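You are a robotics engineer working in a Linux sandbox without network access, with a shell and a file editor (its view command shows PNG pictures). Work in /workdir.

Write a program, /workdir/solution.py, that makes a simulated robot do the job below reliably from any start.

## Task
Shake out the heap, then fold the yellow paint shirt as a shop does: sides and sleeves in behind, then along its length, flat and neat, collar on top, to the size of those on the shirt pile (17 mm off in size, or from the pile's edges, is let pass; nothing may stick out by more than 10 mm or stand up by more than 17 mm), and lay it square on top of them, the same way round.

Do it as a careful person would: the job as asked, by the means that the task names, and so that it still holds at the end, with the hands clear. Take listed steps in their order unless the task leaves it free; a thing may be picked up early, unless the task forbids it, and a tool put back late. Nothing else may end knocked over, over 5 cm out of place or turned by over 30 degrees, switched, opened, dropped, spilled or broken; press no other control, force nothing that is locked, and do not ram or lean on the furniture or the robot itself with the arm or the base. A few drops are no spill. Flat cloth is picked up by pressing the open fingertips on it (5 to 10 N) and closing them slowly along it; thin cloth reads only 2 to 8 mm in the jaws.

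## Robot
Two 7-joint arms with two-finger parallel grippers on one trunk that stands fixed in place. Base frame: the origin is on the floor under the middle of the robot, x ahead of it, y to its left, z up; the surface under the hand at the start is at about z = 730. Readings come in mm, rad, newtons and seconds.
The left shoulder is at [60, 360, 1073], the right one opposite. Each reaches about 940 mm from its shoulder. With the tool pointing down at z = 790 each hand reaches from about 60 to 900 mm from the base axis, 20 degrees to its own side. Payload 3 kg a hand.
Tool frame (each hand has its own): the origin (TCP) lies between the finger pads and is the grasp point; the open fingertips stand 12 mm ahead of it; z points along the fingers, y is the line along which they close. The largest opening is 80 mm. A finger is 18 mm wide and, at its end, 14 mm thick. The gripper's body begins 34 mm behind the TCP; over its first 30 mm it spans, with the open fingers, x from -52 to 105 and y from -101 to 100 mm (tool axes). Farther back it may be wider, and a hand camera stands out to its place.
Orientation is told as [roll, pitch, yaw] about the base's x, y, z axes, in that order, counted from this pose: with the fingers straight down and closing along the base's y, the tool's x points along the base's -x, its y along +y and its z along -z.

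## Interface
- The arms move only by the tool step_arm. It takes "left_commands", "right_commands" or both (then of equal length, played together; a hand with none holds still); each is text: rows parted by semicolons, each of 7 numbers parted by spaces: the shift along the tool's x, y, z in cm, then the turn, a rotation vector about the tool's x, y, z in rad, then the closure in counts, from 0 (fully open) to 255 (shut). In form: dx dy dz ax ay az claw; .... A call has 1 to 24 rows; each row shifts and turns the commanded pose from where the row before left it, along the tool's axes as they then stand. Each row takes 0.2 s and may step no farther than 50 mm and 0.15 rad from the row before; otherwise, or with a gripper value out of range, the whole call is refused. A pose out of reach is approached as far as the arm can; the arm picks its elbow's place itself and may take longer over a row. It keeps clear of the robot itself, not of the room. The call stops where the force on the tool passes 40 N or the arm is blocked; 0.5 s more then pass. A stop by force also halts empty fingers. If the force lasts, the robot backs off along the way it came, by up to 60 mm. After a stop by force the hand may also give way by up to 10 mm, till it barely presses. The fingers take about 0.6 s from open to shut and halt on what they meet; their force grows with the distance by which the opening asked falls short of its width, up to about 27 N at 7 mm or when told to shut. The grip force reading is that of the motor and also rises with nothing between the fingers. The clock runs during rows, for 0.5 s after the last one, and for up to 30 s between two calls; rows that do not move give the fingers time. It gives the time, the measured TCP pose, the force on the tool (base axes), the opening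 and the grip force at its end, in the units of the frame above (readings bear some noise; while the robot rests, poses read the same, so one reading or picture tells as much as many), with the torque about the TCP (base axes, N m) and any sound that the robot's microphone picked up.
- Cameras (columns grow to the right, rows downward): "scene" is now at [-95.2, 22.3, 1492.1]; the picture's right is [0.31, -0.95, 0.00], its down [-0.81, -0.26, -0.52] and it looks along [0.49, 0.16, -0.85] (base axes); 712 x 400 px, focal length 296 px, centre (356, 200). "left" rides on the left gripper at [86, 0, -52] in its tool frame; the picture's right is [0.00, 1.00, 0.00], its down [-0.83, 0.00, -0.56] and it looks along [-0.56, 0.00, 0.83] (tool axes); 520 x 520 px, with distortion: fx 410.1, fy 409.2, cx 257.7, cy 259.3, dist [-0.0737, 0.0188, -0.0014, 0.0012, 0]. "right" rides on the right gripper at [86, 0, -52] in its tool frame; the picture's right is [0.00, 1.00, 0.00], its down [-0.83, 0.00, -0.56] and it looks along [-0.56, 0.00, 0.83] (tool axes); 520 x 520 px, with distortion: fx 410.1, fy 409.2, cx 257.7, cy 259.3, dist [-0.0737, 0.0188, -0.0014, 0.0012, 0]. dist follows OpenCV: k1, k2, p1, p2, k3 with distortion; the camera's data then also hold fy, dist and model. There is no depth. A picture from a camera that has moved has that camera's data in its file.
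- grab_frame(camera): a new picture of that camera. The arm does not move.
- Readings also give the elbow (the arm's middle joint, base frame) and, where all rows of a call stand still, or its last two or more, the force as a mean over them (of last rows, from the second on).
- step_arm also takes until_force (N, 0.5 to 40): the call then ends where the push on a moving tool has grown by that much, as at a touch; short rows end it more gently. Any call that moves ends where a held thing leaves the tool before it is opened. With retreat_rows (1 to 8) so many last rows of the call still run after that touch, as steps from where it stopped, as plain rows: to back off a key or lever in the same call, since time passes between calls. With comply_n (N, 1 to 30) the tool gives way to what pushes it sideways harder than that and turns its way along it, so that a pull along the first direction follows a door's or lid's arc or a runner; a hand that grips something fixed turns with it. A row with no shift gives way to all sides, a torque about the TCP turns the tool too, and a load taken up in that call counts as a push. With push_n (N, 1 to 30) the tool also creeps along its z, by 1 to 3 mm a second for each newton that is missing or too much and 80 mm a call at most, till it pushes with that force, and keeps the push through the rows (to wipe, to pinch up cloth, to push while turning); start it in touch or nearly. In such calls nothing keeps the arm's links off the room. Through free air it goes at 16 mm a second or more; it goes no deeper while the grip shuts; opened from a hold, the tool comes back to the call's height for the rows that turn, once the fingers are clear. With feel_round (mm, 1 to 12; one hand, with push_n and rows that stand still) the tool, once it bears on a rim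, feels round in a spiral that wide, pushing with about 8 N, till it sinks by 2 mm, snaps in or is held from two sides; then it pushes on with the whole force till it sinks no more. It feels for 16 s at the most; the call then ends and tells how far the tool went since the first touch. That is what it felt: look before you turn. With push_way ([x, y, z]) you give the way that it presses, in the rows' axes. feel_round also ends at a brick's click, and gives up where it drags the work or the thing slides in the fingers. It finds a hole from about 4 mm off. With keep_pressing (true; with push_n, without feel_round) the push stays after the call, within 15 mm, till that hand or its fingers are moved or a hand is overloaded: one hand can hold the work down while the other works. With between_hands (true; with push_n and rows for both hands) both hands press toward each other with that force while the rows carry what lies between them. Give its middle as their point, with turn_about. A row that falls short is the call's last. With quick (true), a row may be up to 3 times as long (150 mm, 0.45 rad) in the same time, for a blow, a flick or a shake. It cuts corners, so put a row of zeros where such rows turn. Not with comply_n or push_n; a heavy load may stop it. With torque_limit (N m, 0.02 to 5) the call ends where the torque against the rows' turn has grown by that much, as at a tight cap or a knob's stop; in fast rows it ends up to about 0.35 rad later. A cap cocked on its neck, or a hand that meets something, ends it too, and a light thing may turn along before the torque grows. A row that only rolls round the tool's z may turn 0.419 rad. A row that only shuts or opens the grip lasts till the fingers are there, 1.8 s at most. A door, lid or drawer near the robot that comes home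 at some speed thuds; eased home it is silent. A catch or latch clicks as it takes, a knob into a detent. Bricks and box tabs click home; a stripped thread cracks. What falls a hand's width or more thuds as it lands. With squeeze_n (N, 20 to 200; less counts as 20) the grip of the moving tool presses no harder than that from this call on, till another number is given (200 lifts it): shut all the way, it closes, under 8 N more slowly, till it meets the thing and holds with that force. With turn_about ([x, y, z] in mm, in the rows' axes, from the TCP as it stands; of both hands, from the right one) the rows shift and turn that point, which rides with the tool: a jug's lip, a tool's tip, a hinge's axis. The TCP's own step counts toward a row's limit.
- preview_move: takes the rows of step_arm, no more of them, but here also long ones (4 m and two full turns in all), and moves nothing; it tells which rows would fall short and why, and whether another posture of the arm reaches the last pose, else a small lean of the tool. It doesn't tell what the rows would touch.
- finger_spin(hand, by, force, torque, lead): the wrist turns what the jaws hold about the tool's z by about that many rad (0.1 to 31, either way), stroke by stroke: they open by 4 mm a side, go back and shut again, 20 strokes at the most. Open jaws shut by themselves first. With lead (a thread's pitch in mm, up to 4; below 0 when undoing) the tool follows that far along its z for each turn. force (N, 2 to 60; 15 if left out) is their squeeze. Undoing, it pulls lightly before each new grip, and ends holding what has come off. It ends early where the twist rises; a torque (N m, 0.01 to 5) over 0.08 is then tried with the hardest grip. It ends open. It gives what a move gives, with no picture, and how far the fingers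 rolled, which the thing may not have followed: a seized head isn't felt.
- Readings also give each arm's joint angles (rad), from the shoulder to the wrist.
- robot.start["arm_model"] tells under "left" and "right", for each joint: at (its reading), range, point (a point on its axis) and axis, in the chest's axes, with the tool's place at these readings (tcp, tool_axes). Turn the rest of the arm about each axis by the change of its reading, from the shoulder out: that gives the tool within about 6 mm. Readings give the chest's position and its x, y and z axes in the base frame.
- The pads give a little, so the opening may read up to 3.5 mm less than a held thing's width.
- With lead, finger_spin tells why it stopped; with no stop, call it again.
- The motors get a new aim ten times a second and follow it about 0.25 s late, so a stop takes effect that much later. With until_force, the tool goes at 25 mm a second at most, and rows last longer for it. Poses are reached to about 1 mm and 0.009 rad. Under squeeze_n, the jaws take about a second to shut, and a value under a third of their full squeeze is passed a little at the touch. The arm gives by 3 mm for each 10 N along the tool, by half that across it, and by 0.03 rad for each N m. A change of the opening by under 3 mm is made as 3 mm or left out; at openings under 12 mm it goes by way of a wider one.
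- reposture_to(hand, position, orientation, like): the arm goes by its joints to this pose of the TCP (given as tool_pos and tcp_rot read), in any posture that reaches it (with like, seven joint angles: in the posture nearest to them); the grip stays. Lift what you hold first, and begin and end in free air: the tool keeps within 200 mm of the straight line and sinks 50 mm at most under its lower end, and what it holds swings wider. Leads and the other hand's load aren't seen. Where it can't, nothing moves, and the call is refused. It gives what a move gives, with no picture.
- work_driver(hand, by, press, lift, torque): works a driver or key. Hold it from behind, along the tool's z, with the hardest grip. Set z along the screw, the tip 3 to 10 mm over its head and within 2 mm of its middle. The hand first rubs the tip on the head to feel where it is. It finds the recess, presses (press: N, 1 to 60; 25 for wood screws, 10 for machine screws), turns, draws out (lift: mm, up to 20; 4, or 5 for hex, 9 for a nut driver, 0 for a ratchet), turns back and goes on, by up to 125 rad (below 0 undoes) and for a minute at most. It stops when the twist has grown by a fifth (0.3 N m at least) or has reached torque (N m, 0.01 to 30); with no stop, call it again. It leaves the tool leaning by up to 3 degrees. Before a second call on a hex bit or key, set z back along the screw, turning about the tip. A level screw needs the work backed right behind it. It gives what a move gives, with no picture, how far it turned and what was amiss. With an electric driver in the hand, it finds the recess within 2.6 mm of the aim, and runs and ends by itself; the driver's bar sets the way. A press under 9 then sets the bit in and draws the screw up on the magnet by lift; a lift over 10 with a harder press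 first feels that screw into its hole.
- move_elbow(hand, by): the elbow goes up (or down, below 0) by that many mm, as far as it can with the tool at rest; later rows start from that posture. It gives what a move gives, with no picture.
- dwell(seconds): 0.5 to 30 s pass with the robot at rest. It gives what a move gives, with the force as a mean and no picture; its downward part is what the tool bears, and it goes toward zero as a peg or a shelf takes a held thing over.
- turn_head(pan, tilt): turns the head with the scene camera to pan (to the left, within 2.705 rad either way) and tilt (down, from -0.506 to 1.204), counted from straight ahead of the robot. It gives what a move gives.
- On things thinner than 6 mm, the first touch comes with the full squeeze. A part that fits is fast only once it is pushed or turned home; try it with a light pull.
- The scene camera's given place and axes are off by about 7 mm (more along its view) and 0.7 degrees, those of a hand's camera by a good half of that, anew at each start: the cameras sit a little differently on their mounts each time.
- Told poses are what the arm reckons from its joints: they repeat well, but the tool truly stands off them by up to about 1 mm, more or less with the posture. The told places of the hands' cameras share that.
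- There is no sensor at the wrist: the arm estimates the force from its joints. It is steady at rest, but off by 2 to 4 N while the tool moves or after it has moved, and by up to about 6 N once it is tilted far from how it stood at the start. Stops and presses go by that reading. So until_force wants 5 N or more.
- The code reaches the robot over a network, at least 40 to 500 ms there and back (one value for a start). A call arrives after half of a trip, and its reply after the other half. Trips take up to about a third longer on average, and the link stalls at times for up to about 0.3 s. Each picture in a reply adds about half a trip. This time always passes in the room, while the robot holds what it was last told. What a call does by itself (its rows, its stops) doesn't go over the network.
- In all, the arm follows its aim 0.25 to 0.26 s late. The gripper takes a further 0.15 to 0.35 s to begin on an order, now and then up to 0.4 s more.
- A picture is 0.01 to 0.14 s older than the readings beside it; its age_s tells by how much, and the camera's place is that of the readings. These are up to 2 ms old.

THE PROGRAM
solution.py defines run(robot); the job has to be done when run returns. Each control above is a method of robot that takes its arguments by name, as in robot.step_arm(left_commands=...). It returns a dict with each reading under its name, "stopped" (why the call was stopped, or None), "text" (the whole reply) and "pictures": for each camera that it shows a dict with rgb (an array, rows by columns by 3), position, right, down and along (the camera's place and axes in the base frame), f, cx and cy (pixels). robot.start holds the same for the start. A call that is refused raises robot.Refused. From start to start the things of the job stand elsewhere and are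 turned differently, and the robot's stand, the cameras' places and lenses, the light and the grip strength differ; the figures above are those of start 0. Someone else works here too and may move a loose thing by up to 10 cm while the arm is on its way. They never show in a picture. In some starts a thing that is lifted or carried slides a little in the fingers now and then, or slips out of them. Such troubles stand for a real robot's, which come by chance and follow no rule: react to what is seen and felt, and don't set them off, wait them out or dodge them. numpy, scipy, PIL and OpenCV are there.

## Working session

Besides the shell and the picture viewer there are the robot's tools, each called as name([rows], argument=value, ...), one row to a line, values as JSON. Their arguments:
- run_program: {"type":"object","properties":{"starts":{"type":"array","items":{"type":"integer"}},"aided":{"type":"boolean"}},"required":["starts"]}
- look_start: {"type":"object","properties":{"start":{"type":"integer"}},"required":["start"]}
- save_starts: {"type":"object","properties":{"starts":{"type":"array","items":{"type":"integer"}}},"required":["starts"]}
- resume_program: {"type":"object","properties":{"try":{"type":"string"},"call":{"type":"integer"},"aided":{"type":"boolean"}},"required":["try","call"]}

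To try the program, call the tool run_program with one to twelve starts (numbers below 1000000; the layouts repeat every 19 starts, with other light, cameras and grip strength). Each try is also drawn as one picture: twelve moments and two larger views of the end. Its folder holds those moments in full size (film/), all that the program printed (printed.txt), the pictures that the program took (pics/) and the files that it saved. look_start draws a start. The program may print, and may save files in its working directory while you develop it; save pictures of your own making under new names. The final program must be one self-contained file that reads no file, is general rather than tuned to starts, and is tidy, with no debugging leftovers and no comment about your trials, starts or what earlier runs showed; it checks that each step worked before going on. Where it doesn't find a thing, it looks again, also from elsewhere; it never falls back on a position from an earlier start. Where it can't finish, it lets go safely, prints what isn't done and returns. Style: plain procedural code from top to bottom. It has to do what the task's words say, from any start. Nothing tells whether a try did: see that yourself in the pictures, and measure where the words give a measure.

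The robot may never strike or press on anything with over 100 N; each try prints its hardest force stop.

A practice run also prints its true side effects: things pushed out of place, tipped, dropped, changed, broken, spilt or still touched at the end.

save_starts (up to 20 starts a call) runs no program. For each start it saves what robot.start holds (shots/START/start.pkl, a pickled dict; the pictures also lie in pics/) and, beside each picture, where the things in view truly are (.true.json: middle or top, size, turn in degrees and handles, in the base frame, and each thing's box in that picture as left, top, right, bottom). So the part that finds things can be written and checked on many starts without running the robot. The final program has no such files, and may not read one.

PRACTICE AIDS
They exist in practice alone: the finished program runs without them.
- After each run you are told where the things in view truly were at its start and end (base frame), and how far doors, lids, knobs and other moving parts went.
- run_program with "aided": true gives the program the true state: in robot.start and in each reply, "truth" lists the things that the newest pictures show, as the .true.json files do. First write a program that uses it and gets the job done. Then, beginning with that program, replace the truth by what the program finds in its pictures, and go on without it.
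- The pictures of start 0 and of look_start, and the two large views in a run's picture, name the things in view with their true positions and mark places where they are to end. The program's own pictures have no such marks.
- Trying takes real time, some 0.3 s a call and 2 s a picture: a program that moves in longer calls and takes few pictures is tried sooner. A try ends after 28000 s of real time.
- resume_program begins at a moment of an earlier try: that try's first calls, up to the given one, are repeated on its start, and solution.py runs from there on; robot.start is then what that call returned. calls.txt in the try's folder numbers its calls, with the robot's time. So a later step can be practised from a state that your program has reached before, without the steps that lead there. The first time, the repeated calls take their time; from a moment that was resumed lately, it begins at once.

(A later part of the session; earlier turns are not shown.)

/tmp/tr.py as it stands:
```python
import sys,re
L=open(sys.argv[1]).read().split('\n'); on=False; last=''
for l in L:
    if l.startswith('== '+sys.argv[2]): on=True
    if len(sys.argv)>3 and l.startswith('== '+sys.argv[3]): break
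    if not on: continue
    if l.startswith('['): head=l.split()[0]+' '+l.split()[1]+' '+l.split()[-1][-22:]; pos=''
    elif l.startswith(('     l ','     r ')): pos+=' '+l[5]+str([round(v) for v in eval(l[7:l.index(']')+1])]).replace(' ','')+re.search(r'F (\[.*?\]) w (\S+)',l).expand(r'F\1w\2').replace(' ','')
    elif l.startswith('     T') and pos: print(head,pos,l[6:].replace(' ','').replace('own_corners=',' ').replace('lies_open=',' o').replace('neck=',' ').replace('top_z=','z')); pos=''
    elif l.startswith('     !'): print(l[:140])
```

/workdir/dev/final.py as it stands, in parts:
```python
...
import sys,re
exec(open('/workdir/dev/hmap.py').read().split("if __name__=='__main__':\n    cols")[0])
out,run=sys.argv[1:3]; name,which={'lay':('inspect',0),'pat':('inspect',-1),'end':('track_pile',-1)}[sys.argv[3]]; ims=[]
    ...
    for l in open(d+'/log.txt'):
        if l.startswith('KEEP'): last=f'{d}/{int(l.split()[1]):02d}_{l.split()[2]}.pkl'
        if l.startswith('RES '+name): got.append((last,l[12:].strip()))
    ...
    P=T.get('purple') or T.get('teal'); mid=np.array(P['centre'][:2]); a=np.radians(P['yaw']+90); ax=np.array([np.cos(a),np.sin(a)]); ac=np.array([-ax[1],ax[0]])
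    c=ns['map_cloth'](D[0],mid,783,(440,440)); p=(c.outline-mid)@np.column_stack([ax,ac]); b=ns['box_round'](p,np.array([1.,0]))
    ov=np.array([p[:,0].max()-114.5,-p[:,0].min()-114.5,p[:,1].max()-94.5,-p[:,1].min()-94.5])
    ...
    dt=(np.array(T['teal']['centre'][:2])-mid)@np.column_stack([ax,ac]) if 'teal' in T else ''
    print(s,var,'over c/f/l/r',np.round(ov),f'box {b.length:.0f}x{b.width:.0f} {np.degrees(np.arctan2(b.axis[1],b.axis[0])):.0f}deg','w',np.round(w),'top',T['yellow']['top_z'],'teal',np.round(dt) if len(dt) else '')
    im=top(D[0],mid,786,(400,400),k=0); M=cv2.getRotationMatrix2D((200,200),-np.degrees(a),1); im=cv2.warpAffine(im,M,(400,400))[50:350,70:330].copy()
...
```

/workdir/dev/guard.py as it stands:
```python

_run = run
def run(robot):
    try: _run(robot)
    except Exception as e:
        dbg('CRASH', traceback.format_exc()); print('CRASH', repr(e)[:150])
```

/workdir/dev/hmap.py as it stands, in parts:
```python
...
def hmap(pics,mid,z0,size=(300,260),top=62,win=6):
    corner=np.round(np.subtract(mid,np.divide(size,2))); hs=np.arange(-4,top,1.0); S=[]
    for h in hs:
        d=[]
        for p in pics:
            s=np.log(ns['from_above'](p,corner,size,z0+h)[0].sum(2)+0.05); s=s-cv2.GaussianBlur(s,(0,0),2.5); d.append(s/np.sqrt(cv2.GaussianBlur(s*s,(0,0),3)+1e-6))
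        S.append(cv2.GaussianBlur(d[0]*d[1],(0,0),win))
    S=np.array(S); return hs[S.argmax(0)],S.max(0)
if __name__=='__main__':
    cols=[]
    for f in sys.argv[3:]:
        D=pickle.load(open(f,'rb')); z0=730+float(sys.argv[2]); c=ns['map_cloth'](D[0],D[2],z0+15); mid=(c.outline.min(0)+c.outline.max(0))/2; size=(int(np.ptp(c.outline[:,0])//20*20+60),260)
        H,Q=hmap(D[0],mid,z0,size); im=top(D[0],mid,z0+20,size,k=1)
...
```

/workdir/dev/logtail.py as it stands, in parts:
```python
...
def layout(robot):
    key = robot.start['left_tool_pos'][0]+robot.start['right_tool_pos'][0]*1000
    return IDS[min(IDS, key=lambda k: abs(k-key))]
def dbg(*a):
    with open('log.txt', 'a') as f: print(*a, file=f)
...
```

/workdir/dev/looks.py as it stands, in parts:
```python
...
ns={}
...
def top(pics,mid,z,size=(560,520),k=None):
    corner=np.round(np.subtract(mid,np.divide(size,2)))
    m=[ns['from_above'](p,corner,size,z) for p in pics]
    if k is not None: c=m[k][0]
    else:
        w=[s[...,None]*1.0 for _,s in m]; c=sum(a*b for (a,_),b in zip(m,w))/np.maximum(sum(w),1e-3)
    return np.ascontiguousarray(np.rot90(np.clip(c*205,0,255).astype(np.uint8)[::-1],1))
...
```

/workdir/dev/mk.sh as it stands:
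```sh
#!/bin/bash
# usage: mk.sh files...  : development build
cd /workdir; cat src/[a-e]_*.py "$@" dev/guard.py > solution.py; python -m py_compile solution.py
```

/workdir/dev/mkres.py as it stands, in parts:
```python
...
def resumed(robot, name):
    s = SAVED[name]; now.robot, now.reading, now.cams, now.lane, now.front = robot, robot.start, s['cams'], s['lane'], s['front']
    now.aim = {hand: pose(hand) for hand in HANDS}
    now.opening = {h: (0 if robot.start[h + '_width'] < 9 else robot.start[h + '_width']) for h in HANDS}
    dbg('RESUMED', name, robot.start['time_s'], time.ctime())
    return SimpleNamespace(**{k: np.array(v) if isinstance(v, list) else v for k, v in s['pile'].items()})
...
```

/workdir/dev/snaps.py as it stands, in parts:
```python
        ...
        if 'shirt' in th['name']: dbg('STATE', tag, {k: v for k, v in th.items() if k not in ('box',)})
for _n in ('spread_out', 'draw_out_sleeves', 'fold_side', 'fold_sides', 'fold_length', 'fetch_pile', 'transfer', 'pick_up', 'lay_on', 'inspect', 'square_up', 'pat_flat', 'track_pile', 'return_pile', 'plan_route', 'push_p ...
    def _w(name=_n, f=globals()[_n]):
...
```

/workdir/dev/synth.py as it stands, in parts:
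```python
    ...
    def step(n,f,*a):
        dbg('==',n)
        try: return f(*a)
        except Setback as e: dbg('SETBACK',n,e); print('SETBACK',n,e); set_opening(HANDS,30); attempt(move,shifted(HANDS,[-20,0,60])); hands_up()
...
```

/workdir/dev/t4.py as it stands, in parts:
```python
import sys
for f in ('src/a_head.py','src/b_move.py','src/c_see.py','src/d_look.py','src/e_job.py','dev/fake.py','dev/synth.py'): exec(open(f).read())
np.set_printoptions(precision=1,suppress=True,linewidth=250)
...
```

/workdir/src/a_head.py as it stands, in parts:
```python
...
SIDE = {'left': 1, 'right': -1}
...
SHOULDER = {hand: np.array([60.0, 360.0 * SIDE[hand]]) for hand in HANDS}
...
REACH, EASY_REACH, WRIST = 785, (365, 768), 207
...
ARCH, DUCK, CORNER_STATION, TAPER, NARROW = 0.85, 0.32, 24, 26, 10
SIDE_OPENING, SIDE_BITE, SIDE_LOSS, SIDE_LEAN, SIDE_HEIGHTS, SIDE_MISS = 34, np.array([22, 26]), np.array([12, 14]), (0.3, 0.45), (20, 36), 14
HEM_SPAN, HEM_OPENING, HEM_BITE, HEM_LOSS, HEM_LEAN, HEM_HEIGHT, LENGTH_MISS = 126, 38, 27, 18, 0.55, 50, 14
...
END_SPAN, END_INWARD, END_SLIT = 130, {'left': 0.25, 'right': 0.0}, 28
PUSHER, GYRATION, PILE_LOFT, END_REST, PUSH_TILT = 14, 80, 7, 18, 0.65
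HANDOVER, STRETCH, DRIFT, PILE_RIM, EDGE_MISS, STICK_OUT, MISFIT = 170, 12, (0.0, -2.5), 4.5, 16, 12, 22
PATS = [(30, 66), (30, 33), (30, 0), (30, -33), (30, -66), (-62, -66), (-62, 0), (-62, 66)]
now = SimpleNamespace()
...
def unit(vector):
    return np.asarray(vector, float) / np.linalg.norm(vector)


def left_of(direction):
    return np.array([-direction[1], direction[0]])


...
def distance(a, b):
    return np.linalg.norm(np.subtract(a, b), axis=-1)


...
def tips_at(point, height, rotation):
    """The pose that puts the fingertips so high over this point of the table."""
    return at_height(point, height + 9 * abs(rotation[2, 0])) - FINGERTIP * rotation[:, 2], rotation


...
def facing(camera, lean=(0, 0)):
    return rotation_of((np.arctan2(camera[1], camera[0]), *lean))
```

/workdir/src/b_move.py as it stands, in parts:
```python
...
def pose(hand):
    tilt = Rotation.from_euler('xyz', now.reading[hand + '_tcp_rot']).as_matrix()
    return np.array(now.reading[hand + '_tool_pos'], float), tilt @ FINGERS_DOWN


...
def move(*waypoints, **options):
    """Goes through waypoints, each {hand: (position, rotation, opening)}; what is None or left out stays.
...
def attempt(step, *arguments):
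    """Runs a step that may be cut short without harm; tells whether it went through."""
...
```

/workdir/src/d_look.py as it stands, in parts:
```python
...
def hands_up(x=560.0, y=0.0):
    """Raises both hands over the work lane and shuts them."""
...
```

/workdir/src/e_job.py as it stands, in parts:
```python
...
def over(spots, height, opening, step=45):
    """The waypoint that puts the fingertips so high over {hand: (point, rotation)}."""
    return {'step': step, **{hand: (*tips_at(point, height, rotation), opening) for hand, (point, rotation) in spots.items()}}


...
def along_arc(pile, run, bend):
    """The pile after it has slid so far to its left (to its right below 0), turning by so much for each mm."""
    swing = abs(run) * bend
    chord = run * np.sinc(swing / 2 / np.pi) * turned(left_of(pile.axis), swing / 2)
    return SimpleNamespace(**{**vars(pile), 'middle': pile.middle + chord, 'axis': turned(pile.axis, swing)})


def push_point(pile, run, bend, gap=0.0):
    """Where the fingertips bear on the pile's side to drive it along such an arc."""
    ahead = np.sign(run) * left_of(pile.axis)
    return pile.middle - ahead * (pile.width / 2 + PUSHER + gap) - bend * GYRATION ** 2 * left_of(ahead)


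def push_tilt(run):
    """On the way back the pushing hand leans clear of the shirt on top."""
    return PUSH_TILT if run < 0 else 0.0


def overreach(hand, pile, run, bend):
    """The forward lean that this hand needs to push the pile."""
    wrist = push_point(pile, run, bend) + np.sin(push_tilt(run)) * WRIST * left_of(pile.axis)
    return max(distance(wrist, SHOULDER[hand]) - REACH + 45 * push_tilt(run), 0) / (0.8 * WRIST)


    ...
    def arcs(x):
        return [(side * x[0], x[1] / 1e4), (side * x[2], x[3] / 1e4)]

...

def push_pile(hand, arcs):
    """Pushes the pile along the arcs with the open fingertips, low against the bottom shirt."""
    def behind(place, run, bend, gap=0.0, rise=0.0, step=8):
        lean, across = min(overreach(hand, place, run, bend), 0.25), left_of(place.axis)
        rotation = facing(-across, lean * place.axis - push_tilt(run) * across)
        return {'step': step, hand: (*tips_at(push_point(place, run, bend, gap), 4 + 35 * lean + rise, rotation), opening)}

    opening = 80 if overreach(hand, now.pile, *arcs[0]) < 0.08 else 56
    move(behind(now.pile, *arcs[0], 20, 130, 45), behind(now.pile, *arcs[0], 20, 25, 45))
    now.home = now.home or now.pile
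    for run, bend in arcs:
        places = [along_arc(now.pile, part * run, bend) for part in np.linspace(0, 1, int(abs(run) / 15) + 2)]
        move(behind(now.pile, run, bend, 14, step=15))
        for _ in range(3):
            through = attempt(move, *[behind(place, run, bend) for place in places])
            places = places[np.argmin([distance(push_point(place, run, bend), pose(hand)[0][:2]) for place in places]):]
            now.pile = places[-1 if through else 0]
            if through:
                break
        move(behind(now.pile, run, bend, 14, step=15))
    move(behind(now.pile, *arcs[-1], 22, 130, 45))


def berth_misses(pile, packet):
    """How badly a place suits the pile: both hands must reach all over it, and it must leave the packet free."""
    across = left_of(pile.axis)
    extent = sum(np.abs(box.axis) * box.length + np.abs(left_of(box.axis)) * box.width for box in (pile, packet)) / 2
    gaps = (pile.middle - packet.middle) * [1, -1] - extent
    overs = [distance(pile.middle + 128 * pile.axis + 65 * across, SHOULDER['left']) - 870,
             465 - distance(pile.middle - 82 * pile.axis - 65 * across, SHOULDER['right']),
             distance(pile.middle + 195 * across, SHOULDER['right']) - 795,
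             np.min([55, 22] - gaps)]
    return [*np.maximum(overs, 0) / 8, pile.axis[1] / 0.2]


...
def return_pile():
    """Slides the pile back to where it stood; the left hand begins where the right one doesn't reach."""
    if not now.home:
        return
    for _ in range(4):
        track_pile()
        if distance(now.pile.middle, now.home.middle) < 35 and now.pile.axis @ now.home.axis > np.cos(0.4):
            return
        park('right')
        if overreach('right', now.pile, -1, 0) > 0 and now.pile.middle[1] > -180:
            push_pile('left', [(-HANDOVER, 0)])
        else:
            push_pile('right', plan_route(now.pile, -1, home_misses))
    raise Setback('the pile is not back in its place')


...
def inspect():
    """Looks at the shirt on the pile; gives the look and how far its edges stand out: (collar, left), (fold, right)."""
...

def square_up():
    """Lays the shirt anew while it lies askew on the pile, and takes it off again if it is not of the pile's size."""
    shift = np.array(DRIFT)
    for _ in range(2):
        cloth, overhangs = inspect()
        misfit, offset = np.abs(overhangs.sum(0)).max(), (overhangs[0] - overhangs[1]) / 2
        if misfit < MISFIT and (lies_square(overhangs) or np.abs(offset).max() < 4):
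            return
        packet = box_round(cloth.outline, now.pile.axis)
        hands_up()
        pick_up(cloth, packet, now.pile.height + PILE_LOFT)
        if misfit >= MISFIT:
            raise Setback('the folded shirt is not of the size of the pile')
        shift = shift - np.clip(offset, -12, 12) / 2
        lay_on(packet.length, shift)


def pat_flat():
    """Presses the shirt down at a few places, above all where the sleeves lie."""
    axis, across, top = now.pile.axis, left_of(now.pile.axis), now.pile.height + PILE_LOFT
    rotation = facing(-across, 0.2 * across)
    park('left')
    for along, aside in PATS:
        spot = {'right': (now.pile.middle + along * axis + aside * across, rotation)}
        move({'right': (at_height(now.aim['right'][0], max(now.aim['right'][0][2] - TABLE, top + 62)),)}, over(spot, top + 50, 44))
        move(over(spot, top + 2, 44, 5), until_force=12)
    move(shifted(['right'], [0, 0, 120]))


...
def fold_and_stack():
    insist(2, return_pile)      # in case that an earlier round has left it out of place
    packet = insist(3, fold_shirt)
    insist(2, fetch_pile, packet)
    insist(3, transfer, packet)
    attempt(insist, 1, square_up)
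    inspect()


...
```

```bash
cd /workdir && cp -r src src_024 && python - <<'EOF'
s=open('src/e_job.py').read()
a=s.index('def square_up'); b=s.index('def pat_flat')
s=s[:a]+'''def tuck_in():
    """Strokes both sides of the shirt in to the pile's edges, wherever it stands out over them."""
    axis, across = now.pile.axis, left_of(now.pile.axis)
    points = (inspect()[0].outline - now.pile.middle) @ np.column_stack([axis, across])
    edge = now.pile.width / 2 + PILE_RIM

    def beside(along, gap, height, step):
        spots = {}
        for hand, side in SIDE.items():
            point = now.pile.middle + along * axis + side * (edge + 9 + gap) * across
            outward = now.pile.middle + along * axis + side * edge * across - SHOULDER[hand]
            spots[hand] = point, facing(side * across, unit(outward) * max(np.linalg.norm(outward) - 745, 0) / WRIST)
        return over(spots, now.pile.height + height, TUCK_OPENING, step)

    stations = [along for along in TUCKS if np.abs(points[np.abs(points[:, 0] - along) < 25, 1]).max(initial=0) > edge + 4]
    if stations:
        hands_up()
        move(beside(stations[0], 34, 100, 45))
        for along in stations:
            move(beside(along, 34, TUCK_HEIGHT, 25), beside(along, -TUCK_DEPTH, TUCK_HEIGHT, 6), beside(along, 34, TUCK_HEIGHT, 12))
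        move(beside(stations[-1], 34, 130, 45))


'''+s[b:]
s=s.replace("    attempt(insist, 1, square_up)\n    inspect()\n","    attempt(insist, 1, tuck_in)\n    inspect()\n")
a=s.index('def push_pile'); b=s.index('def berth_misses')
s=s[:a]+'''def push_pile(hand, arcs):
    """Pushes the pile along the arcs with the open fingertips, low against the bottom shirt."""
    def behind(place, run, bend, gap=0.0, rise=0.0, step=8):
        lean, across = np.clip(overreach(hand, place, run, bend) - nearer / WRIST, 0, 0.25), left_of(place.axis)
        rotation = facing(-across, lean * place.axis - push_tilt(run) * across)
        point = push_point(place, run, bend, gap) - nearer * place.axis
        return {'step': step, hand: (*tips_at(point, PUSH_HEIGHT[run < 0] + 35 * lean + rise, rotation), opening)}

    # Leaned, the fingers would ride up on the pile on the way back; so the hand pushes nearer to the robot instead.
    strain = max(overreach(hand, place, *arcs[0]) for place in (now.pile, along_arc(now.pile, *arcs[0])))
    nearer = min(strain * WRIST, 30) if arcs[0][0] < 0 else 0
    opening = 80 if strain - nearer / WRIST < 0.08 else 56
    move(behind(now.pile, *arcs[0], 20, 130, 45), behind(now.pile, *arcs[0], 20, 25, 45))
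    now.home = now.home or now.pile
    for run, bend in arcs:
        places = [along_arc(now.pile, part * run, bend) for part in np.linspace(0, 1, int(abs(run) / 15) + 2)]
        move(behind(now.pile, run, bend, 14, step=15))
        for _ in range(3):
            through = attempt(move, *[behind(place, run, bend) for place in places])
            places = places[np.argmin([distance(push_point(place, run, bend), pose(hand)[0][:2]) for place in places]):]
            now.pile = places[-1 if through else 0]
            if through:
                break
        move(behind(now.pile, run, bend, 14, step=15))
    move(behind(now.pile, *arcs[-1], 22, 130, 45))


'''+s[b:]
s=s.replace("PUSH_HEIGHT[run < 0]","(1 if run < 0 else 4)")
open('src/e_job.py','w').write(s)
s=open('src/a_head.py').read()
s=s.replace("14, 80, 7, 18, 0.65","14, 80, 7, 18, 0.55").replace("PATS =","TUCKS, TUCK_OPENING, TUCK_HEIGHT, TUCK_DEPTH = (-25, 25, 75), 18, -1, 0\nPATS =")
open('src/a_head.py','w').write(s)
s=open('dev/logtail.py').read(); s=s.replace("'square_up'","'tuck_in'"); open('dev/logtail.py','w').write(s)
EOF
for s in 60 65 72; do echo $s; grep -n "^== inspect\|^== pat_flat" runs/024_start$s/log.txt | head -2; grep "^RES read_pile" runs/024_start$s/log.txt | head -3 | cut -c1-150; done; cat dev/snaps.py; grep -n "" runs/024_start60/calls.txt | sed -n '148,153p' | cut -c1-120
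```

```text
60
702:== inspect 165
792:== inspect 185
RES read_pile {'middle': [723.4, -530.4], 'axis': [0.832, 0.555], 'length': 220.5, 'width': 180.8, 'height': 33.0}
RES read_pile {'middle': [724.1, -530.8], 'axis': [0.818, 0.575], 'length': 220.6, 'width': 179.0, 'height': 35.0}
RES read_pile {'middle': [607.3, -259.6], 'axis': [0.997, 0.081], 'length': 218.7, 'width': 180.8, 'height': 35.0}
65
648:== inspect 153
751:== inspect 177
RES read_pile {'middle': [820.2, -500.4], 'axis': [0.981, 0.192], 'length': 224.2, 'width': 180.4, 'height': 25.0}
RES read_pile {'middle': [816.7, -501.7], 'axis': [0.977, 0.213], 'length': 219.7, 'width': 178.1, 'height': 36.0}
RES read_pile {'middle': [749.5, -84.9], 'axis': [0.972, 0.235], 'length': 219.4, 'width': 180.7, 'height': 35.0}
72
647:== inspect 153
674:== inspect 158
RES read_pile {'middle': [812.0, -538.1], 'axis': [0.917, -0.399], 'length': 223.1, 'width': 184.1, 'height': 30.0}
RES read_pile {'middle': [809.1, -537.8], 'axis': [0.916, -0.401], 'length': 220.0, 'width': 181.3, 'height': 35.0}
RES read_pile {'middle': [751.0, -80.1], 'axis': [0.966, 0.26], 'length': 217.7, 'width': 179.9, 'height': 38.0}
def truth_of(tag):
    for th in now.reading.get('truth', []):
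        if 'shirt' in th['name']: dbg('STATE', tag, {k: v for k, v in th.items() if k not in ('box',)})
for _n in ('spread_out', 'draw_out_sleeves', 'fold_side', 'fold_sides', 'fold_length', 'fetch_pile', 'transfer', 'pick_up', 'lay_on', 'inspect', 'square_up', 'pat_flat', 'track_pile', 'return_pile', 'plan_route', 'push_pile', 'withdraw', 'turn_round', 'shake_and_lay'):
    def _w(name=_n, f=globals()[_n]):
        def wrapped(*a, **k):
            dbg('==', name, COUNT[0])
            try: r = f(*a, **k)
            except Setback as e: dbg('SETBACK', name, str(e)[:140]); raise
            dbg('RES', name, r if name == 'plan_route' else r[1].T.ravel() if name == 'inspect' else brief(r[1:] if isinstance(r, tuple) else r)); truth_of(name); return r
        return wrapped
    globals()[_n] = _w()
148:148 260.9 s step_arm
149:149 261.0 s grab_frame
150:150 264.3 s reposture_to
151:151 266.5 s reposture_to
152:152 266.6 s grab_frame
153:153 266.7 s grab_frame
```

```bash
cd /workdir && sed -i "s/'square_up'/'tuck_in'/" dev/snaps.py && python dev/mkres.py 024_start60 024_start65 024_start72 024_start64 > dev/res24.py && cat > dev/r24.py <<'EOF'
BERTH = {'024_start60': ([607.3, -259.6], [0.997, 0.081], 35), '024_start65': ([749.5, -84.9], [0.972, 0.235], 35), '024_start72': ([751.0, -80.1], [0.966, 0.26], 38)}
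def begin(robot):
    hands = (np.array(robot.start['left_tool_pos']) + robot.start['right_tool_pos'])[:2] / 2
    name = NAME
    now.home = resumed(robot, name); m, a, h = BERTH[name]
    now.pile = SimpleNamespace(middle=np.array(m), axis=unit(a), length=219.0, width=180.8, height=h)
def run(robot):
    begin(robot)
    tuck_in(); inspect(); pat_flat(); inspect(); return_pile()
EOF
echo "NAME='024_start60'" > dev/name.py; dev/mk.sh dev/logtail.py dev/snaps.py dev/res24.py dev/name.py dev/r24.py
```

```text
(no output)
```

resume_program(try="024_start60", call=165, aided=true)

```text
start 60: the program ran to its end; ended at 396 s after 61 calls; force stops 0; side effects: none; picture: runs/027_start60/film.png
truly, at the start (base frame, mm): yellow paint shirt middle [485.0, 9.0, 762.0], its own corners (two of the hem, then the upper outer ends) [[564.0, 13.0, 731.0], [492.0, 4.0, 731.0], [436.0, 107.0, 731.0], [540.0, -68.0, 731.0]], the middle of its top edge [401.0, 31.0, 735.0], 20% lying open; laundry tray middle [727.0, 397.0, 755.0], turned 5.0 degrees
truly, at the end (base frame, mm): yellow paint shirt middle [716.0, -522.0, 782.0], its own corners (two of the hem, then the upper outer ends) [[752.0, -411.0, 777.0], [809.0, -504.0, 778.0], [721.0, -471.0, 776.0], [778.0, -559.0, 788.0]], the middle of its top edge [824.0, -466.0, 773.0], 30% lying open; folded purple paint shirt middle [724.0, -516.0, 761.0], turned -58.0 degrees; folded teal paint shirt middle [725.0, -526.0, 740.0], turned -59.0 degrees
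```

```bash
cd /workdir && cat > dev/seq.py <<'EOF'
"""usage: seq.py out run_dir... : every look at the pile in these tries, with the true pile outline"""
import sys,re
exec(open('/workdir/dev/hmap.py').read().split("if __name__=='__main__':\n    cols")[0])
out=sys.argv[1]; rows=[]
for name in sys.argv[2:]:
    d=f'/workdir/runs/{name}'; ims=[]
    for l in open(d+'/log.txt'):
        if l.startswith('KEEP'): last=f'{d}/{int(l.split()[1]):02d}_{l.split()[2]}.pkl'
        if not (l.startswith('RES inspect') or l.startswith('RES track_pile')): continue
        D=pickle.load(open(last,'rb')); T={t['name'].split()[-3]:t for t in D[1] if 'shirt' in t['name']}
        P=T.get('purple') or T.get('teal')
        if not P: continue
        mid=np.array(P['centre'][:2]); a=np.radians(P['yaw']+90); ax=np.array([np.cos(a),np.sin(a)]); ac=np.array([-ax[1],ax[0]])
        c=ns['map_cloth'](D[0],mid,783,(440,440))
        if not c or 'yellow' not in T: continue
        p=(c.outline-mid)@np.column_stack([ax,ac]); b=ns['box_round'](p,np.array([1.,0]))
        ov=np.array([p[:,0].max()-114.5,-p[:,0].min()-114.5,p[:,1].max()-94.5,-p[:,1].min()-94.5])
        print(name,l.split()[1],'over c/f/l/r',np.round(ov),f'box {b.length:.0f}x{b.width:.0f}','top',T['yellow']['top_z'],'pile',P['centre'][:2],P['yaw'])
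        im=top(D[0],mid,786,(400,400),k=0); M=cv2.getRotationMatrix2D((200,200),-np.degrees(a),1); im=cv2.warpAffine(im,M,(400,400))[50:350,70:330].copy()
        cv2.rectangle(im,(130-94,150-114),(130+94,150+114),(0,0,255),1); cv2.putText(im,name[-2:]+' '+l.split()[1],(3,14),0,0.5,(255,0,0),1); ims.append(im)
    rows.append(ims[:6])
n=max(map(len,rows)); Image.fromarray(np.vstack([np.hstack(r+[r[0]*0]*(n-len(r))) for r in rows])).save(out)
EOF
python dev/seq.py /tmp/s.png 027_start60; grep -c "stopped in row" runs/027_start60/log.txt; python /tmp/tr.py runs/027_start60/log.txt return_pile | grep push_pile | cut -c1-200
```

```text
027_start60 inspect over c/f/l/r [-3.  3. 19.  1.] box 229x208 top 805.0 pile [611.0, -261.0] -85.0
027_start60 inspect over c/f/l/r [-4.  3. 12.  0.] box 228x201 top 805.0 pile [611.0, -261.0] -85.0
027_start60 inspect over c/f/l/r [-2.  4. 13.  2.] box 231x204 top 800.0 pile [611.0, -261.0] -85.0
027_start60 track_pile over c/f/l/r [-1.  4. 13.  2.] box 231x204 top 800.0 pile [611.0, -261.0] -85.0
027_start60 track_pile over c/f/l/r [-1.  4. 12.  3.] box 230x202 top 800.0 pile [724.0, -516.0] -58.0
8
[48] t=376.9 return_pile>push_pile  r[581,-125,772]F[0.7,0.2,1.5]w79.9 z800 [[683,-180,777],[691,-288,778],[629,-218,776],[639,-322,788]] o0.3 [722,-262,773]
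[49] t=377.9 return_pile>push_pile  r[581,-131,746]F[0.0,-1.2,1.7]w79.9 z800 [[683,-180,777],[691,-288,778],[629,-218,776],[639,-322,788]] o0.3 [722,-262,773]
[50] t=383.3 pile>push_pile>attempt  r[583,-314,746]F[0.4,0.9,1.3]w79.9 z800 [[688,-292,777],[734,-390,778],[650,-347,776],[697,-441,788]] o0.3 [753,-355,773]
[51] t=384.3 pile>push_pile>attempt  r[587,-329,746]F[0.4,0.5,-0.6]w79.9 z800 [[691,-303,777],[740,-399,778],[655,-360,776],[705,-451,788]] o0.3 [759,-363,773]
[52] t=385.0 return_pile>push_pile  r[581,-317,746]F[1.4,-1.3,0.1]w79.9 z800 [[691,-303,777],[740,-400,778],[655,-360,776],[705,-452,788]] o0.3 [759,-363,773]
[53] t=385.8 return_pile>push_pile  r[591,-311,747]F[0.1,-1.5,0.3]w79.9 z800 [[691,-303,777],[740,-400,778],[655,-360,776],[705,-452,788]] o0.3 [759,-363,773]
[54] t=390.4 pile>push_pile>attempt  r[658,-440,746]F[0.7,-0.1,0.4]w79.9 z800 [[752,-411,777],[809,-504,778],[721,-471,776],[778,-559,788]] o0.3 [824,-466,773]
[55] t=391.2 return_pile>push_pile  r[651,-429,746]F[0.9,-1.9,0.4]w79.9 z800 [[752,-411,777],[809,-504,778],[721,-471,776],[778,-559,788]] o0.3 [824,-466,773]
[56] t=392.4 return_pile>push_pile  r[647,-422,875]F[0.3,-1.4,-1.1]w79.9 z800 [[752,-411,777],[809,-504,778],[721,-471,776],[778,-559,788]] o0.3 [824,-466,773]
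```

View /tmp/s.png

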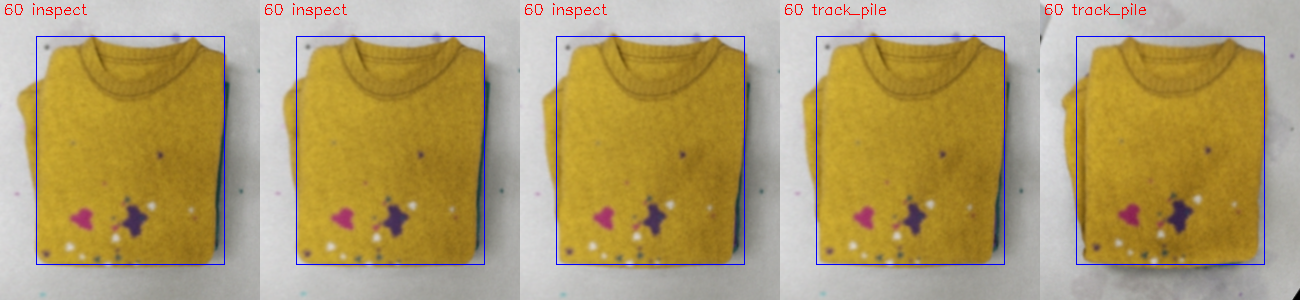

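```bash
cd /workdir && cat > dev/flaps.py <<'EOF'
"""hem corners across the strip, the packet and the pile"""
import sys,re,ast
exec(open('/workdir/dev/hmap.py').read().split("if __name__=='__main__':\n    cols")[0])
run=sys.argv[1]
for s in sys.argv[2:]:
    d=f'/workdir/runs/{run}_start{s}'; got={}; var=''
    for l in open(d+'/log.txt'):
        if l.startswith('KEEP'): last=f'{d}/{int(l.split()[1]):02d}_{l.split()[2]}.pkl'
        if l.startswith('RES ') and l.split()[1] in('fold_sides','fold_length','inspect'): got.setdefault(l.split()[1],last)
        if l.startswith('VAR'): var=l[4:].strip()
    if len(got)<3: print(s,'incomplete'); continue
    txt=[]
    for w in ('fold_sides','fold_length','inspect'):
        D=pickle.load(open(got[w],'rb')); T={t['name'].split()[-3]:t for t in D[1] if 'shirt' in t['name']}
        if w=='inspect':
            P=T.get('purple') or T.get('teal'); mid=np.array(P['centre'][:2]); a=np.radians(P['yaw']+90); ax=np.array([np.cos(a),np.sin(a)]); ac=np.array([-ax[1],ax[0]])
            c=ns['map_cloth'](D[0],mid,783,(440,440)); us=(-85,0,60)
        else:
            c=ns['map_cloth'](D[0],D[2],D[3]); b=ns['box_round'](c.outline,np.array([-1.,0])); mid=b.middle; ax=b.axis; ac=np.array([ax[1],-ax[0]]); us=(-195,0,100,170) if w=='fold_sides' else (-85,60)
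        M=np.column_stack([ax,ac]); p=(c.outline-mid)@M; oc=(np.array(T['yellow']['own_corners'])[:,:2]-mid)@M
        e=[(p[np.abs(p[:,0]-u)<5,1].max(),p[np.abs(p[:,0]-u)<5,1].min()) for u in us]
        txt.append(' '.join(f'{a:.0f}/{b:.0f}' for a,b in e)+f' hem {max(oc[:2,1]):.0f},{min(oc[:2,1]):.0f}'+(f' u {oc[0,0]:.0f},{oc[1,0]:.0f}' if w!='fold_sides' else ''))
    print(s,var,' | '.join(txt))
EOF
python dev/flaps.py 024 57 60 62 63 64 65 68 70 71 72 73 75
```

```text
57  81/-76 86/-85 84/-86 86/-86 hem 19,-3 | 90/-83 88/-89 hem 29,-19 u 99,80 | 89/-81 94/-85 96/-85 hem 63,-29 u 90,57
60  87/-72 87/-83 88/-86 87/-88 hem 25,-1 | 87/-88 88/-91 hem 39,-32 u 99,83 | 90/-86 104/-91 109/-94 hem 73,-35 u 75,76
62  78/-75 83/-85 84/-84 83/-84 hem 9,-3 | 85/-86 84/-84 hem 25,-4 u 100,87 | 79/-93 84/-100 91/-104 hem 39,-69 u 86,83
63  80/-80 84/-86 85/-84 81/-86 hem 26,-3 | 89/-84 86/-89 hem 36,-14 u 92,92 | 86/-81 93/-87 90/-101 hem 52,-38 u 68,77
64  83/-79 87/-87 82/-86 84/-83 hem 5,-9 | 87/-87 87/-84 hem 14,-28 u 102,93 | 80/-89 90/-92 93/-93 hem 40,-41 u 68,75
65  85/-69 87/-82 87/-87 84/-83 hem 9,7 | 91/-87 88/-87 hem 12,-6 u 93,92 | 94/-87 114/-98 114/-103 hem 91,-36 u 69,70
68  83/-75 81/-84 84/-82 79/-81 hem 20,-2 | 83/-84 82/-83 hem 15,-9 u 102,92 | 83/-86 89/-94 91/-96 hem 37,-44 u 86,77
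70  86/-72 90/-89 90/-88 84/-86 hem 25,4 | 90/-91 88/-90 hem 19,-2 u 95,87 | 91/-87 104/-89 103/-90 hem 116,-41 u 65,69
71  86/-72 84/-82 84/-84 85/-85 hem 18,10 | 85/-85 87/-86 hem 21,-18 u 103,88 | 83/-86 89/-89 89/-90 hem 35,-30 u 79,68
72  88/-70 88/-86 89/-88 87/-88 hem 23,5 | 86/-93 93/-92 hem 38,-13 u 81,83 | 84/-90 92/-94 93/-106 hem 45,-31 u 66,63
73  81/-70 83/-82 83/-82 83/-83 hem 14,-10 | 85/-83 88/-88 hem 19,-14 u 105,89 | 76/-83 90/-91 96/-94 hem 44,-36 u 92,78
75  89/-69 89/-86 88/-89 91/-90 hem 28,13 | 88/-91 92/-91 hem 26,-37 u 99,81 | 78/-94 87/-97 92/-100 hem 40,-33 u 82,80
```

```bash
cd /workdir && for s in 57 60 62 63 64 65 68 70 71 72 73 75; do python - $s <<'EOF'
import sys
L=open(f'/workdir/runs/024_start{sys.argv[1]}/log.txt').read().split('\n')
i=[k for k,l in enumerate(L) if l.startswith('RES fold_side ')][0]
v=[float(l.split()[2]) for l in L[i:i+40] if l.startswith('RES reach_across')][:3]
j=[k for k,l in enumerate(L) if l.startswith('== fold_side ')][0]
u=[float(l.split()[2]) for l in L[j:i] if l.startswith('RES reach_across')][-2:]
print(sys.argv[1],'before',[round(x) for x in u],'folded hem/sleeve',round(v[0]),round(v[1]),'other edge',round(v[2]),'left_over',round(v[0]+v[2]-160))
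EOF
done
```

```text
57 before [161, 228] folded hem/sleeve 88 93 other edge 147 left_over 75
60 before [160, 244] folded hem/sleeve 97 99 other edge 143 left_over 81
62 before [161, 244] folded hem/sleeve 93 98 other edge 145 left_over 78
63 before [154, 242] folded hem/sleeve 96 99 other edge 147 left_over 83
64 before [161, 248] folded hem/sleeve 91 93 other edge 136 left_over 67
65 before [161, 247] folded hem/sleeve 99 100 other edge 139 left_over 78
68 before [158, 240] folded hem/sleeve 91 98 other edge 146 left_over 78
70 before [154, 245] folded hem/sleeve 92 98 other edge 146 left_over 78
71 before [159, 235] folded hem/sleeve 95 95 other edge 146 left_over 81
72 before [162, 248] folded hem/sleeve 93 100 other edge 147 left_over 80
73 before [164, 249] folded hem/sleeve 89 89 other edge 148 left_over 77
75 before [159, 247] folded hem/sleeve 96 97 other edge 146 left_over 82
```

```bash
cd /workdir && python - <<'EOF'
s=open('src/e_job.py').read()
a=s.index('def tuck_in'); b=s.index('def pat_flat')
s=s[:a]+'''def tuck_in():
    """Nudges both sides of the shirt in to the pile's edges, wherever it stands out over them."""
    axis, across = now.pile.axis, left_of(now.pile.axis)
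    points = (inspect()[0].outline - now.pile.middle) @ np.column_stack([axis, across])
    edge = now.pile.width / 2 + PILE_RIM

    def beside(along, gaps, height, step):
        spots = {}
        for (hand, side), gap in zip(SIDE.items(), gaps):
            outward = now.pile.middle + along * axis + side * edge * across - SHOULDER[hand]
            lean = unit(outward) * max(np.linalg.norm(outward) - 745, 0) / WRIST
            spots[hand] = now.pile.middle + along * axis + side * (edge + 9 + gap) * across, facing(side * across, lean)
        return over(spots, now.pile.height + height, TUCK_OPENING, step)

    overhangs = {along: (points[np.abs(points[:, 0] - along) < 25, 1:] * [1, -1]).max(0, initial=0) - edge for along in TUCKS}
    stations = [along for along in TUCKS if overhangs[along].max() > 4]
    if not stations:
        return
    hands_up()
    move(beside(stations[0], (34, 34), 100, 45))
    for along in stations:
        # The cloth springs back, so the fingers rise over the pile's rim and go on a little.
        move(beside(along, (34, 34), -1, 25), beside(along, (2, 2), -1, 8), beside(along, (2, 2), PILE_LOFT + 2, 6),
             beside(along, -np.clip(overhangs[along], -2, TUCK_DEPTH), PILE_LOFT + 2, 4), beside(along, (34, 34), PILE_LOFT + 2, 12))
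    move(beside(stations[-1], (34, 34), 130, 45))


'''+s[b:]
a=s.index('def push_pile'); b=s.index('def berth_misses')
s=s[:a]+'''def push_pile(hand, arcs):
    """Pushes the pile along the arcs with the open fingertips, low against the bottom shirt."""
    def behind(place, gap=0.0, rise=0.0, step=8):
        lean, across = np.clip(overreach(hand, place, run, bend) - nearer / WRIST, 0, 0.25), left_of(place.axis)
        point = push_point(place, run, bend, gap) - nearer * place.axis
        height = (1 if run < 0 else 4) + 35 * lean + rise
        return {'step': step, hand: (*tips_at(point, height, facing(-across, lean * place.axis - push_tilt(run) * across)), opening)}

    opening = 80 if arcs[0][0] < 0 or overreach(hand, now.pile, *arcs[0]) < 0.08 else 56
    for number, (run, bend) in enumerate(arcs):
        places = [along_arc(now.pile, part * run, bend) for part in np.linspace(0, 1, int(abs(run) / 15) + 2)]
        # Tilted fingers ride up on the pile unless both are low; so the hand pushes nearer to the robot rather than lean.
        nearer = min(WRIST * max(overreach(hand, place, run, bend) for place in places), 30) if run < 0 else 0
        if number == 0:
            move(behind(now.pile, 20, 130, 45), behind(now.pile, 20, 25, 45))
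            now.home = now.home or now.pile
        move(behind(now.pile, 14, step=15))
        for _ in range(3):
            through = attempt(move, *[behind(place) for place in places])
            places = places[np.argmin([distance(behind(place)[hand][0], pose(hand)[0]) for place in places]):]
            now.pile = places[-1 if through else 0]
            if through:
                break
        move(behind(now.pile, 14, step=15))
    move(behind(now.pile, 22, 130, 45))


'''+s[b:]
s=s.replace("""        if overreach('right', now.pile, -1, 0) > 0 and now.pile.middle[1] > -180:
            push_pile('left', [(-HANDOVER, 0)])""","""        if overreach('right', now.pile, -1, 0) > 0.1 and now.pile.middle[1] > HANDOVER + 35:
            push_pile('left', [(HANDOVER - now.pile.middle[1], 0)])""")
open('src/e_job.py','w').write(s)
s=open('src/a_head.py').read()
s=s.replace("TUCKS, TUCK_OPENING, TUCK_HEIGHT, TUCK_DEPTH = (-25, 25, 75), 18, -1, 0","TUCKS, TUCK_OPENING, TUCK_DEPTH = (-25, 25, 75), 18, 12")
s=s.replace("170, 12, (0.0, -2.5)","-210, 12, (1.0, -0.5)").replace("np.array([12, 14])","np.array([26, 14])")
open('src/a_head.py','w').write(s)
EOF
cat dev/fk.sh; cat dev/t4.py | head -60; cat dev/v17.py
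```

```text
cd /workdir; (PAR=0 python dev/t4.py > /tmp/p0 2>&1 & PAR=1 python dev/t4.py > /tmp/p1 2>&1; wait); cat /tmp/p0 /tmp/p1 | sed 's/slv:G15.  s1:G16.  len:G126//; s/pick:G148  lay:G147//; s/repick:G14.//' | cut -c1-250
import sys
for f in ('src/a_head.py','src/b_move.py','src/c_see.py','src/d_look.py','src/e_job.py','dev/fake.py','dev/synth.py'): exec(open(f).read())
np.set_printoptions(precision=1,suppress=True,linewidth=250)
FR={15:360,3:310,8:310,13:310,16:310,1:260,6:260,18:260}
picture_from=lambda *a:None

def one(k,lane,verbose):
    global dbg
    r=begin(k,-40); r.verbose=verbose; marks=[]
    def dbg(*a):
        if a[0]=='==': marks.append((a[1],len(r.trace)))
        if verbose: print(*a)
    dbg('==','cal')
    for height, span, heading, lean in ((320, 420, 2.97, 0.0), (190, 400, 1.57, 0.1), (270, 330, 0.57, 0.2)):
        cameras = {hand: np.array([np.cos(heading), side * np.sin(heading)]) for hand, side in SIDE.items()}
        move({hand: (at_height((620, side * span / 2 - 50), height), facing(cameras[hand], lean * cameras[hand])) for hand, side in SIDE.items()})
    hands_up(); now.lane=lane; dbg('==','pile'); pile_pictures(np.array(PILES[k][:2],float)); hands_up()
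    route=dry_job(k,FR.get(k,210)-10)
    marks.append(('',len(r.trace))); out=''
    for (n,a),(_,b) in zip(marks,marks[1:]):
        T=r.trace[a:b] or [('',0,0,9,999)]; e=max(t[1] for t in T); ey=max([t[2] for t in T if t[0]=='left']+[0]); m=min(t[3] for t in T)
        g=min(t[4] for t in T); o=(f'G{g:.0f} ' if g<175 else '')+(f'ERR{e:.0f} ' if e>3 else '')+(f'EY{ey:.0f} ' if ey>400 else '')+(f'M{m:.2f}' if m<0.12 else '')
        if o: out+=f' {n}:'+o
    print(k,lane,f't{r.t:.0f}',out,route,flush=True)
if len(sys.argv)>1: one(int(sys.argv[1]),float(sys.argv[2]),True)
else:
    for k in range(int(__import__('os').environ['PAR']),19,2): one(k,{1:-30,11:-30}.get(k,-50),False)
SIDE_MISS, LENGTH_MISS, ROUNDS, ARC = 45, 45, 6, False
W1, W2, W3 = dict(NARROW=7, TAPER=26), dict(NARROW=13, TAPER=12), dict(NARROW=13, TAPER=28)
VAR = {1: W1, 6: W1, 2: {**W1, 'ARC': 1}, 7: {**W1, 'ARC': 1}, 4: W2, 8: W2, 9: {**W2, 'ARC': 1}, 15: {**W2, 'ARC': 1}, 12: W3, 16: W3, 17: {**W3, 'ARC': 1}, 10: {**W3, 'ARC': 1}}
_lay_line = lay_on
def lay_on(pile, length):
    if not ARC: return _lay_line(pile, length)
    dbg('== lay_on', COUNT[0])
    hang, top = length + 12 - END_BITE, pile.height + PILE_LOFT
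    end = pile.middle - pile.axis * (pile.length / 2 - END_REST)
    start = end + pile.axis * (hang + OVER)
    lean = np.clip((distance(start + END_SPAN / 2 * left_of(pile.axis), SHOULDER['left']) - 820) / 130, END_LEAN, 0.9)
    move(over(side_by_side(start, pile.axis, lean), top + hang + 35, 0, 30))
    move(over(side_by_side(start, pile.axis, lean), top + hang + 8, 0, 15),
         *[over(side_by_side(start + (end - start) * np.sin(a) ** 1.3, pile.axis, lean + (END_LEAN - lean) * np.sin(a)), top + END_CLEAR + (hang - 8) * np.cos(a) ** 1.1, 0, 20) for a in np.linspace(0, 1.57, 12)[1:]])
    check_hold(HANDS)
    set_opening(HANDS, END_SLIT)
    move(shifted(HANDS, [*(-END_SWEEP * pile.axis), 0], step=12),
         over(side_by_side(end - (END_SWEEP + 10) * pile.axis, pile.axis, -0.1), top + 110, END_SLIT))
_job = run
def run(robot):
    k = layout(robot); dbg('LAYOUT', k, VAR.get(k)); globals().update(VAR.get(k, {}))
    _job(robot)
```

```bash
cd /workdir && cat dev/synth.py | sed -n '/def dry_job/,$p'
```

```text
def dry_job(k,front,tilt=0.0):
    global look, check_unmoved, check_hold, read_shirt, measure_pile, read_pile
    check_unmoved=lambda *a:None; check_hold=lambda *a:None
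    now.front=front; end=max(690,front+425)
    a=np.radians(PILES[k][2]); pile=SimpleNamespace(middle=np.array(PILES[k][:2],float),axis=np.array([np.cos(a),np.sin(a)]),length=221,width=181,height=35)
    sh=SimpleNamespace(hem=np.array([end+22.,now.lane]),axis=-np.array([np.cos(tilt),np.sin(tilt)]))
    L=[(0,160),(255,160),(270,205),(318,245),(360,205),(430,55)]; R=[(u,-v) for u,v in L[::-1]]
    def step(n,f,*a):
        dbg('==',n)
        try: return f(*a)
        except Setback as e: dbg('SETBACK',n,e); print('SETBACK',n,e); set_opening(HANDS,30); attempt(move,shifted(HANDS,[-20,0,60])); hands_up()
    heap=syn([(0,0),(90,-140),(170,-130),(140,40),(40,110),(-5,100)],SimpleNamespace(hem=np.array([front+100.,now.lane+70]),axis=np.array([1.,0])))
    step('r1',lambda:(pinch(heap,tip_spots(heap),50),shake_and_lay(),hands_up()))
    near=SimpleNamespace(hem=np.array([end-400.,now.lane]),axis=np.array([1.,0])); c=syn(L+R,near)
    hem=lambda s:SimpleNamespace(ends=to_table(s,np.zeros(2),np.array([160,-160])),inward=s.axis)
    step('r2',lambda:(pinch(c,hem_spots(c,hem(near)),38),shake_and_lay(),hands_up()))
    c=syn(L+R,sh)
    step('turn',lambda:(turn_round(c,SimpleNamespace(middle=sh.hem),3.1),hands_up()))
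    step('r3',lambda:(pinch(c,hem_spots(c,hem(sh)),38),shake_and_lay(),hands_up()))
    def read_shirt(): hands_up(); return c,None,sh
    def look(h=0): hands_up()
    global fit_body
    def fit_body(c,e): return SimpleNamespace(hem=e.middle,axis=e.inward)
    step('slv',draw_out_sleeves,sh)
    sh=SimpleNamespace(hem=np.array([max(HEM_X,front+410),now.lane]),axis=sh.axis); c=syn(L+R,sh)
    step('s1',lambda:(fold_side(c,sh,'left',np.array([86,92])),hands_up()))
    step('s2',lambda:(fold_side(c,sh,'right',np.array([86,92])),hands_up()))
    c=syn([(0,86),(410,92),(430,55),(430,-55),(410,-92),(0,-86)],sh); p=syn([(215,92),(430,92),(430,-92),(215,-92)],sh)
    def look(h=0): hands_up(); return p
    step('len',fold_length,c,box_round(c.outline,sh.axis),215)
    packet=box_round(p.outline,sh.axis)
    global map_on_pile
    now.pile,now.home=pile,None
    def read_pile(pics,mid): return now.pile
    def map_on_pile(pics): return None
    step('fetch',fetch_pile,packet); berth=now.pile; route=[(np.round(r.middle).astype(int).tolist(),round(np.degrees(np.arctan2(r.axis[1],r.axis[0])))) for r in (pile,berth)]+[np.round(berth_misses(berth,packet),1).tolist()]
    step('pick',lambda:(hands_up(),pick_up(p,packet,0)))
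    step('lay',lay_on,230,DRIFT)
    step('insp',lambda:(park('left'),pile_pictures(berth.middle)))
    step('repick',lambda:(hands_up(),pick_up(p,SimpleNamespace(middle=berth.middle,axis=berth.axis,length=230),42),lay_on(230,DRIFT),park('left'),pile_pictures(berth.middle)))
    step('pat',lambda:(pat_flat(),pile_pictures(berth.middle)))
    step('ret',return_pile); route.append([*np.round(now.pile.middle-pile.middle).tolist(),round(np.degrees(angle_between(pile.axis,now.pile.axis)))])
    return route
```

```bash
cd /workdir && python - <<'EOF'
s=open('dev/synth.py').read()
a=s.index("    step('repick'"); b=s.index("    step('pat'")
s=s[:a]+"""    global inspect
    def inspect(): return SimpleNamespace(outline=berth.middle+np.array([(u,v) for u in range(-110,110,4) for v in (-110,110)])@np.array([berth.axis,left_of(berth.axis)])),None
    step('tuck',tuck_in)
"""+s[b:]
open('dev/synth.py','w').write(s)
EOF
time bash dev/fk.sh
```

```text
0 -50 t312      [([666, -536], 8), ([608, -256], 1), [0.0, 0.0, 0.0, 0.0, 0.1], [-0.0, -0.0, 0]]
2 -50 t317      [([579, -509], -33), ([608, -256], 1), [0.0, 0.0, 0.0, 0.0, 0.1], [-0.0, 0.0, 0]]
4 -50 t309      [([647, -500], 13), ([607, -256], 1), [0.0, 0.0, 0.0, 0.0, 0.1], [-0.0, 0.0, 0]]
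6 -50 t337      [([731, -506], 9), ([706, -104], 0), [0.0, 0.0, 0.0, 0.0, 0.0], [-0.0, 0.0, 0]]
8 -50 t338    fetch:G169    insp:G169  pat:G169  ret:G169  [([820, -499], 11), ([743, -84], 12), [0.1, 0.0, 0.0, 0.0, 1.0], [0.0, 0.0, 0]]
10 -50 t309      [([583, -479], 0), ([605, -255], 0), [0.0, 0.0, 0.0, 0.0, -0.0], [0.0, -0.0, 0]]
12 -50 t325      [([465, -575], -18), ([605, -255], 0), [0.0, 0.0, 0.0, 0.0, -0.0], [0.0, -0.0, 0]]
14 -50 t311      [([638, -514], 0), ([608, -256], 1), [0.0, 0.0, 0.0, 0.0, 0.1], [-0.0, 0.0, 0]]
16 -50 t343      [([740, -593], 8), ([706, -104], 0), [0.0, 0.0, 0.0, 0.0, 0.0], [-0.0, 0.0, 0]]
18 -50 t310      [([620, -492], 0), ([608, -256], 1), [0.0, 0.0, 0.0, 0.0, 0.1], [-0.0, 0.0, 0]]
1 -30 t311  r2:G166      [([656, -439], 31), ([607, -235], 0), [0.0, 0.0, 0.0, 0.0, 0.0], [-0.0, -0.0, 0]]
3 -50 t321      [([726, -529], 34), ([608, -256], 1), [0.0, 0.0, 0.0, 0.0, 0.1], [-0.0, -0.0, 0]]
5 -50 t314      [([544, -453], -10), ([605, -254], 0), [0.0, 0.1, 0.0, 0.0, -0.0], [0.0, -0.0, 0]]
7 -50 t338      [([691, -539], -15), ([706, -104], 0), [0.0, 0.0, 0.0, 0.0, 0.0], [-0.0, 0.0, 0]]
9 -50 t323      [([592, -507], 33), ([601, -252], 0), [0.0, 0.4, 0.0, 0.3, 0.0], [0.0, -0.0, 0]]
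11 -30 t306  r2:G166      [([634, -423], 19), ([607, -251], 0), [0.0, 0.0, 0.0, 0.0, 0.0], [-0.0, -0.0, 0]]
13 -50 t311      [([663, -508], 20), ([607, -256], 1), [0.0, 0.0, 0.0, 0.0, 0.0], [-0.0, 0.0, 0]]
15 -50 t340    fetch:G167    insp:G167  pat:G167  ret:G167  [([812, -539], -23), ([745, -82], 12), [0.1, 0.0, 0.1, 0.0, 1.1], [-8.0, -1.0, 14]]
17 -50 t331      [([507, -568], 25), ([605, -255], 0), [0.0, 0.0, 0.0, 0.0, -0.0], [0.0, -0.0, 0]]
real	2m44.923s
user	5m13.972s
sys	0m0.219s
```

```bash
cd /workdir && cat > dev/v28.py <<'EOF'
A, B, C = dict(NARROW=10, TAPER=26), dict(NARROW=9, TAPER=36), dict(NARROW=8, TAPER=46)
VAR = {0: A, 6: A, 11: A, 13: A, 1: B, 7: B, 8: B, 18: B, 3: C, 5: C, 15: C, 16: C}
SIDE_MISS, LENGTH_MISS = 30, 30
_job = run
def run(robot):
    k = layout(robot); dbg('VAR', *VAR[k].values()); globals().update(VAR[k])
    _job(robot)
EOF
dev/mk.sh dev/logtail.py dev/snaps.py dev/v28.py
```

```text
(no output)
```

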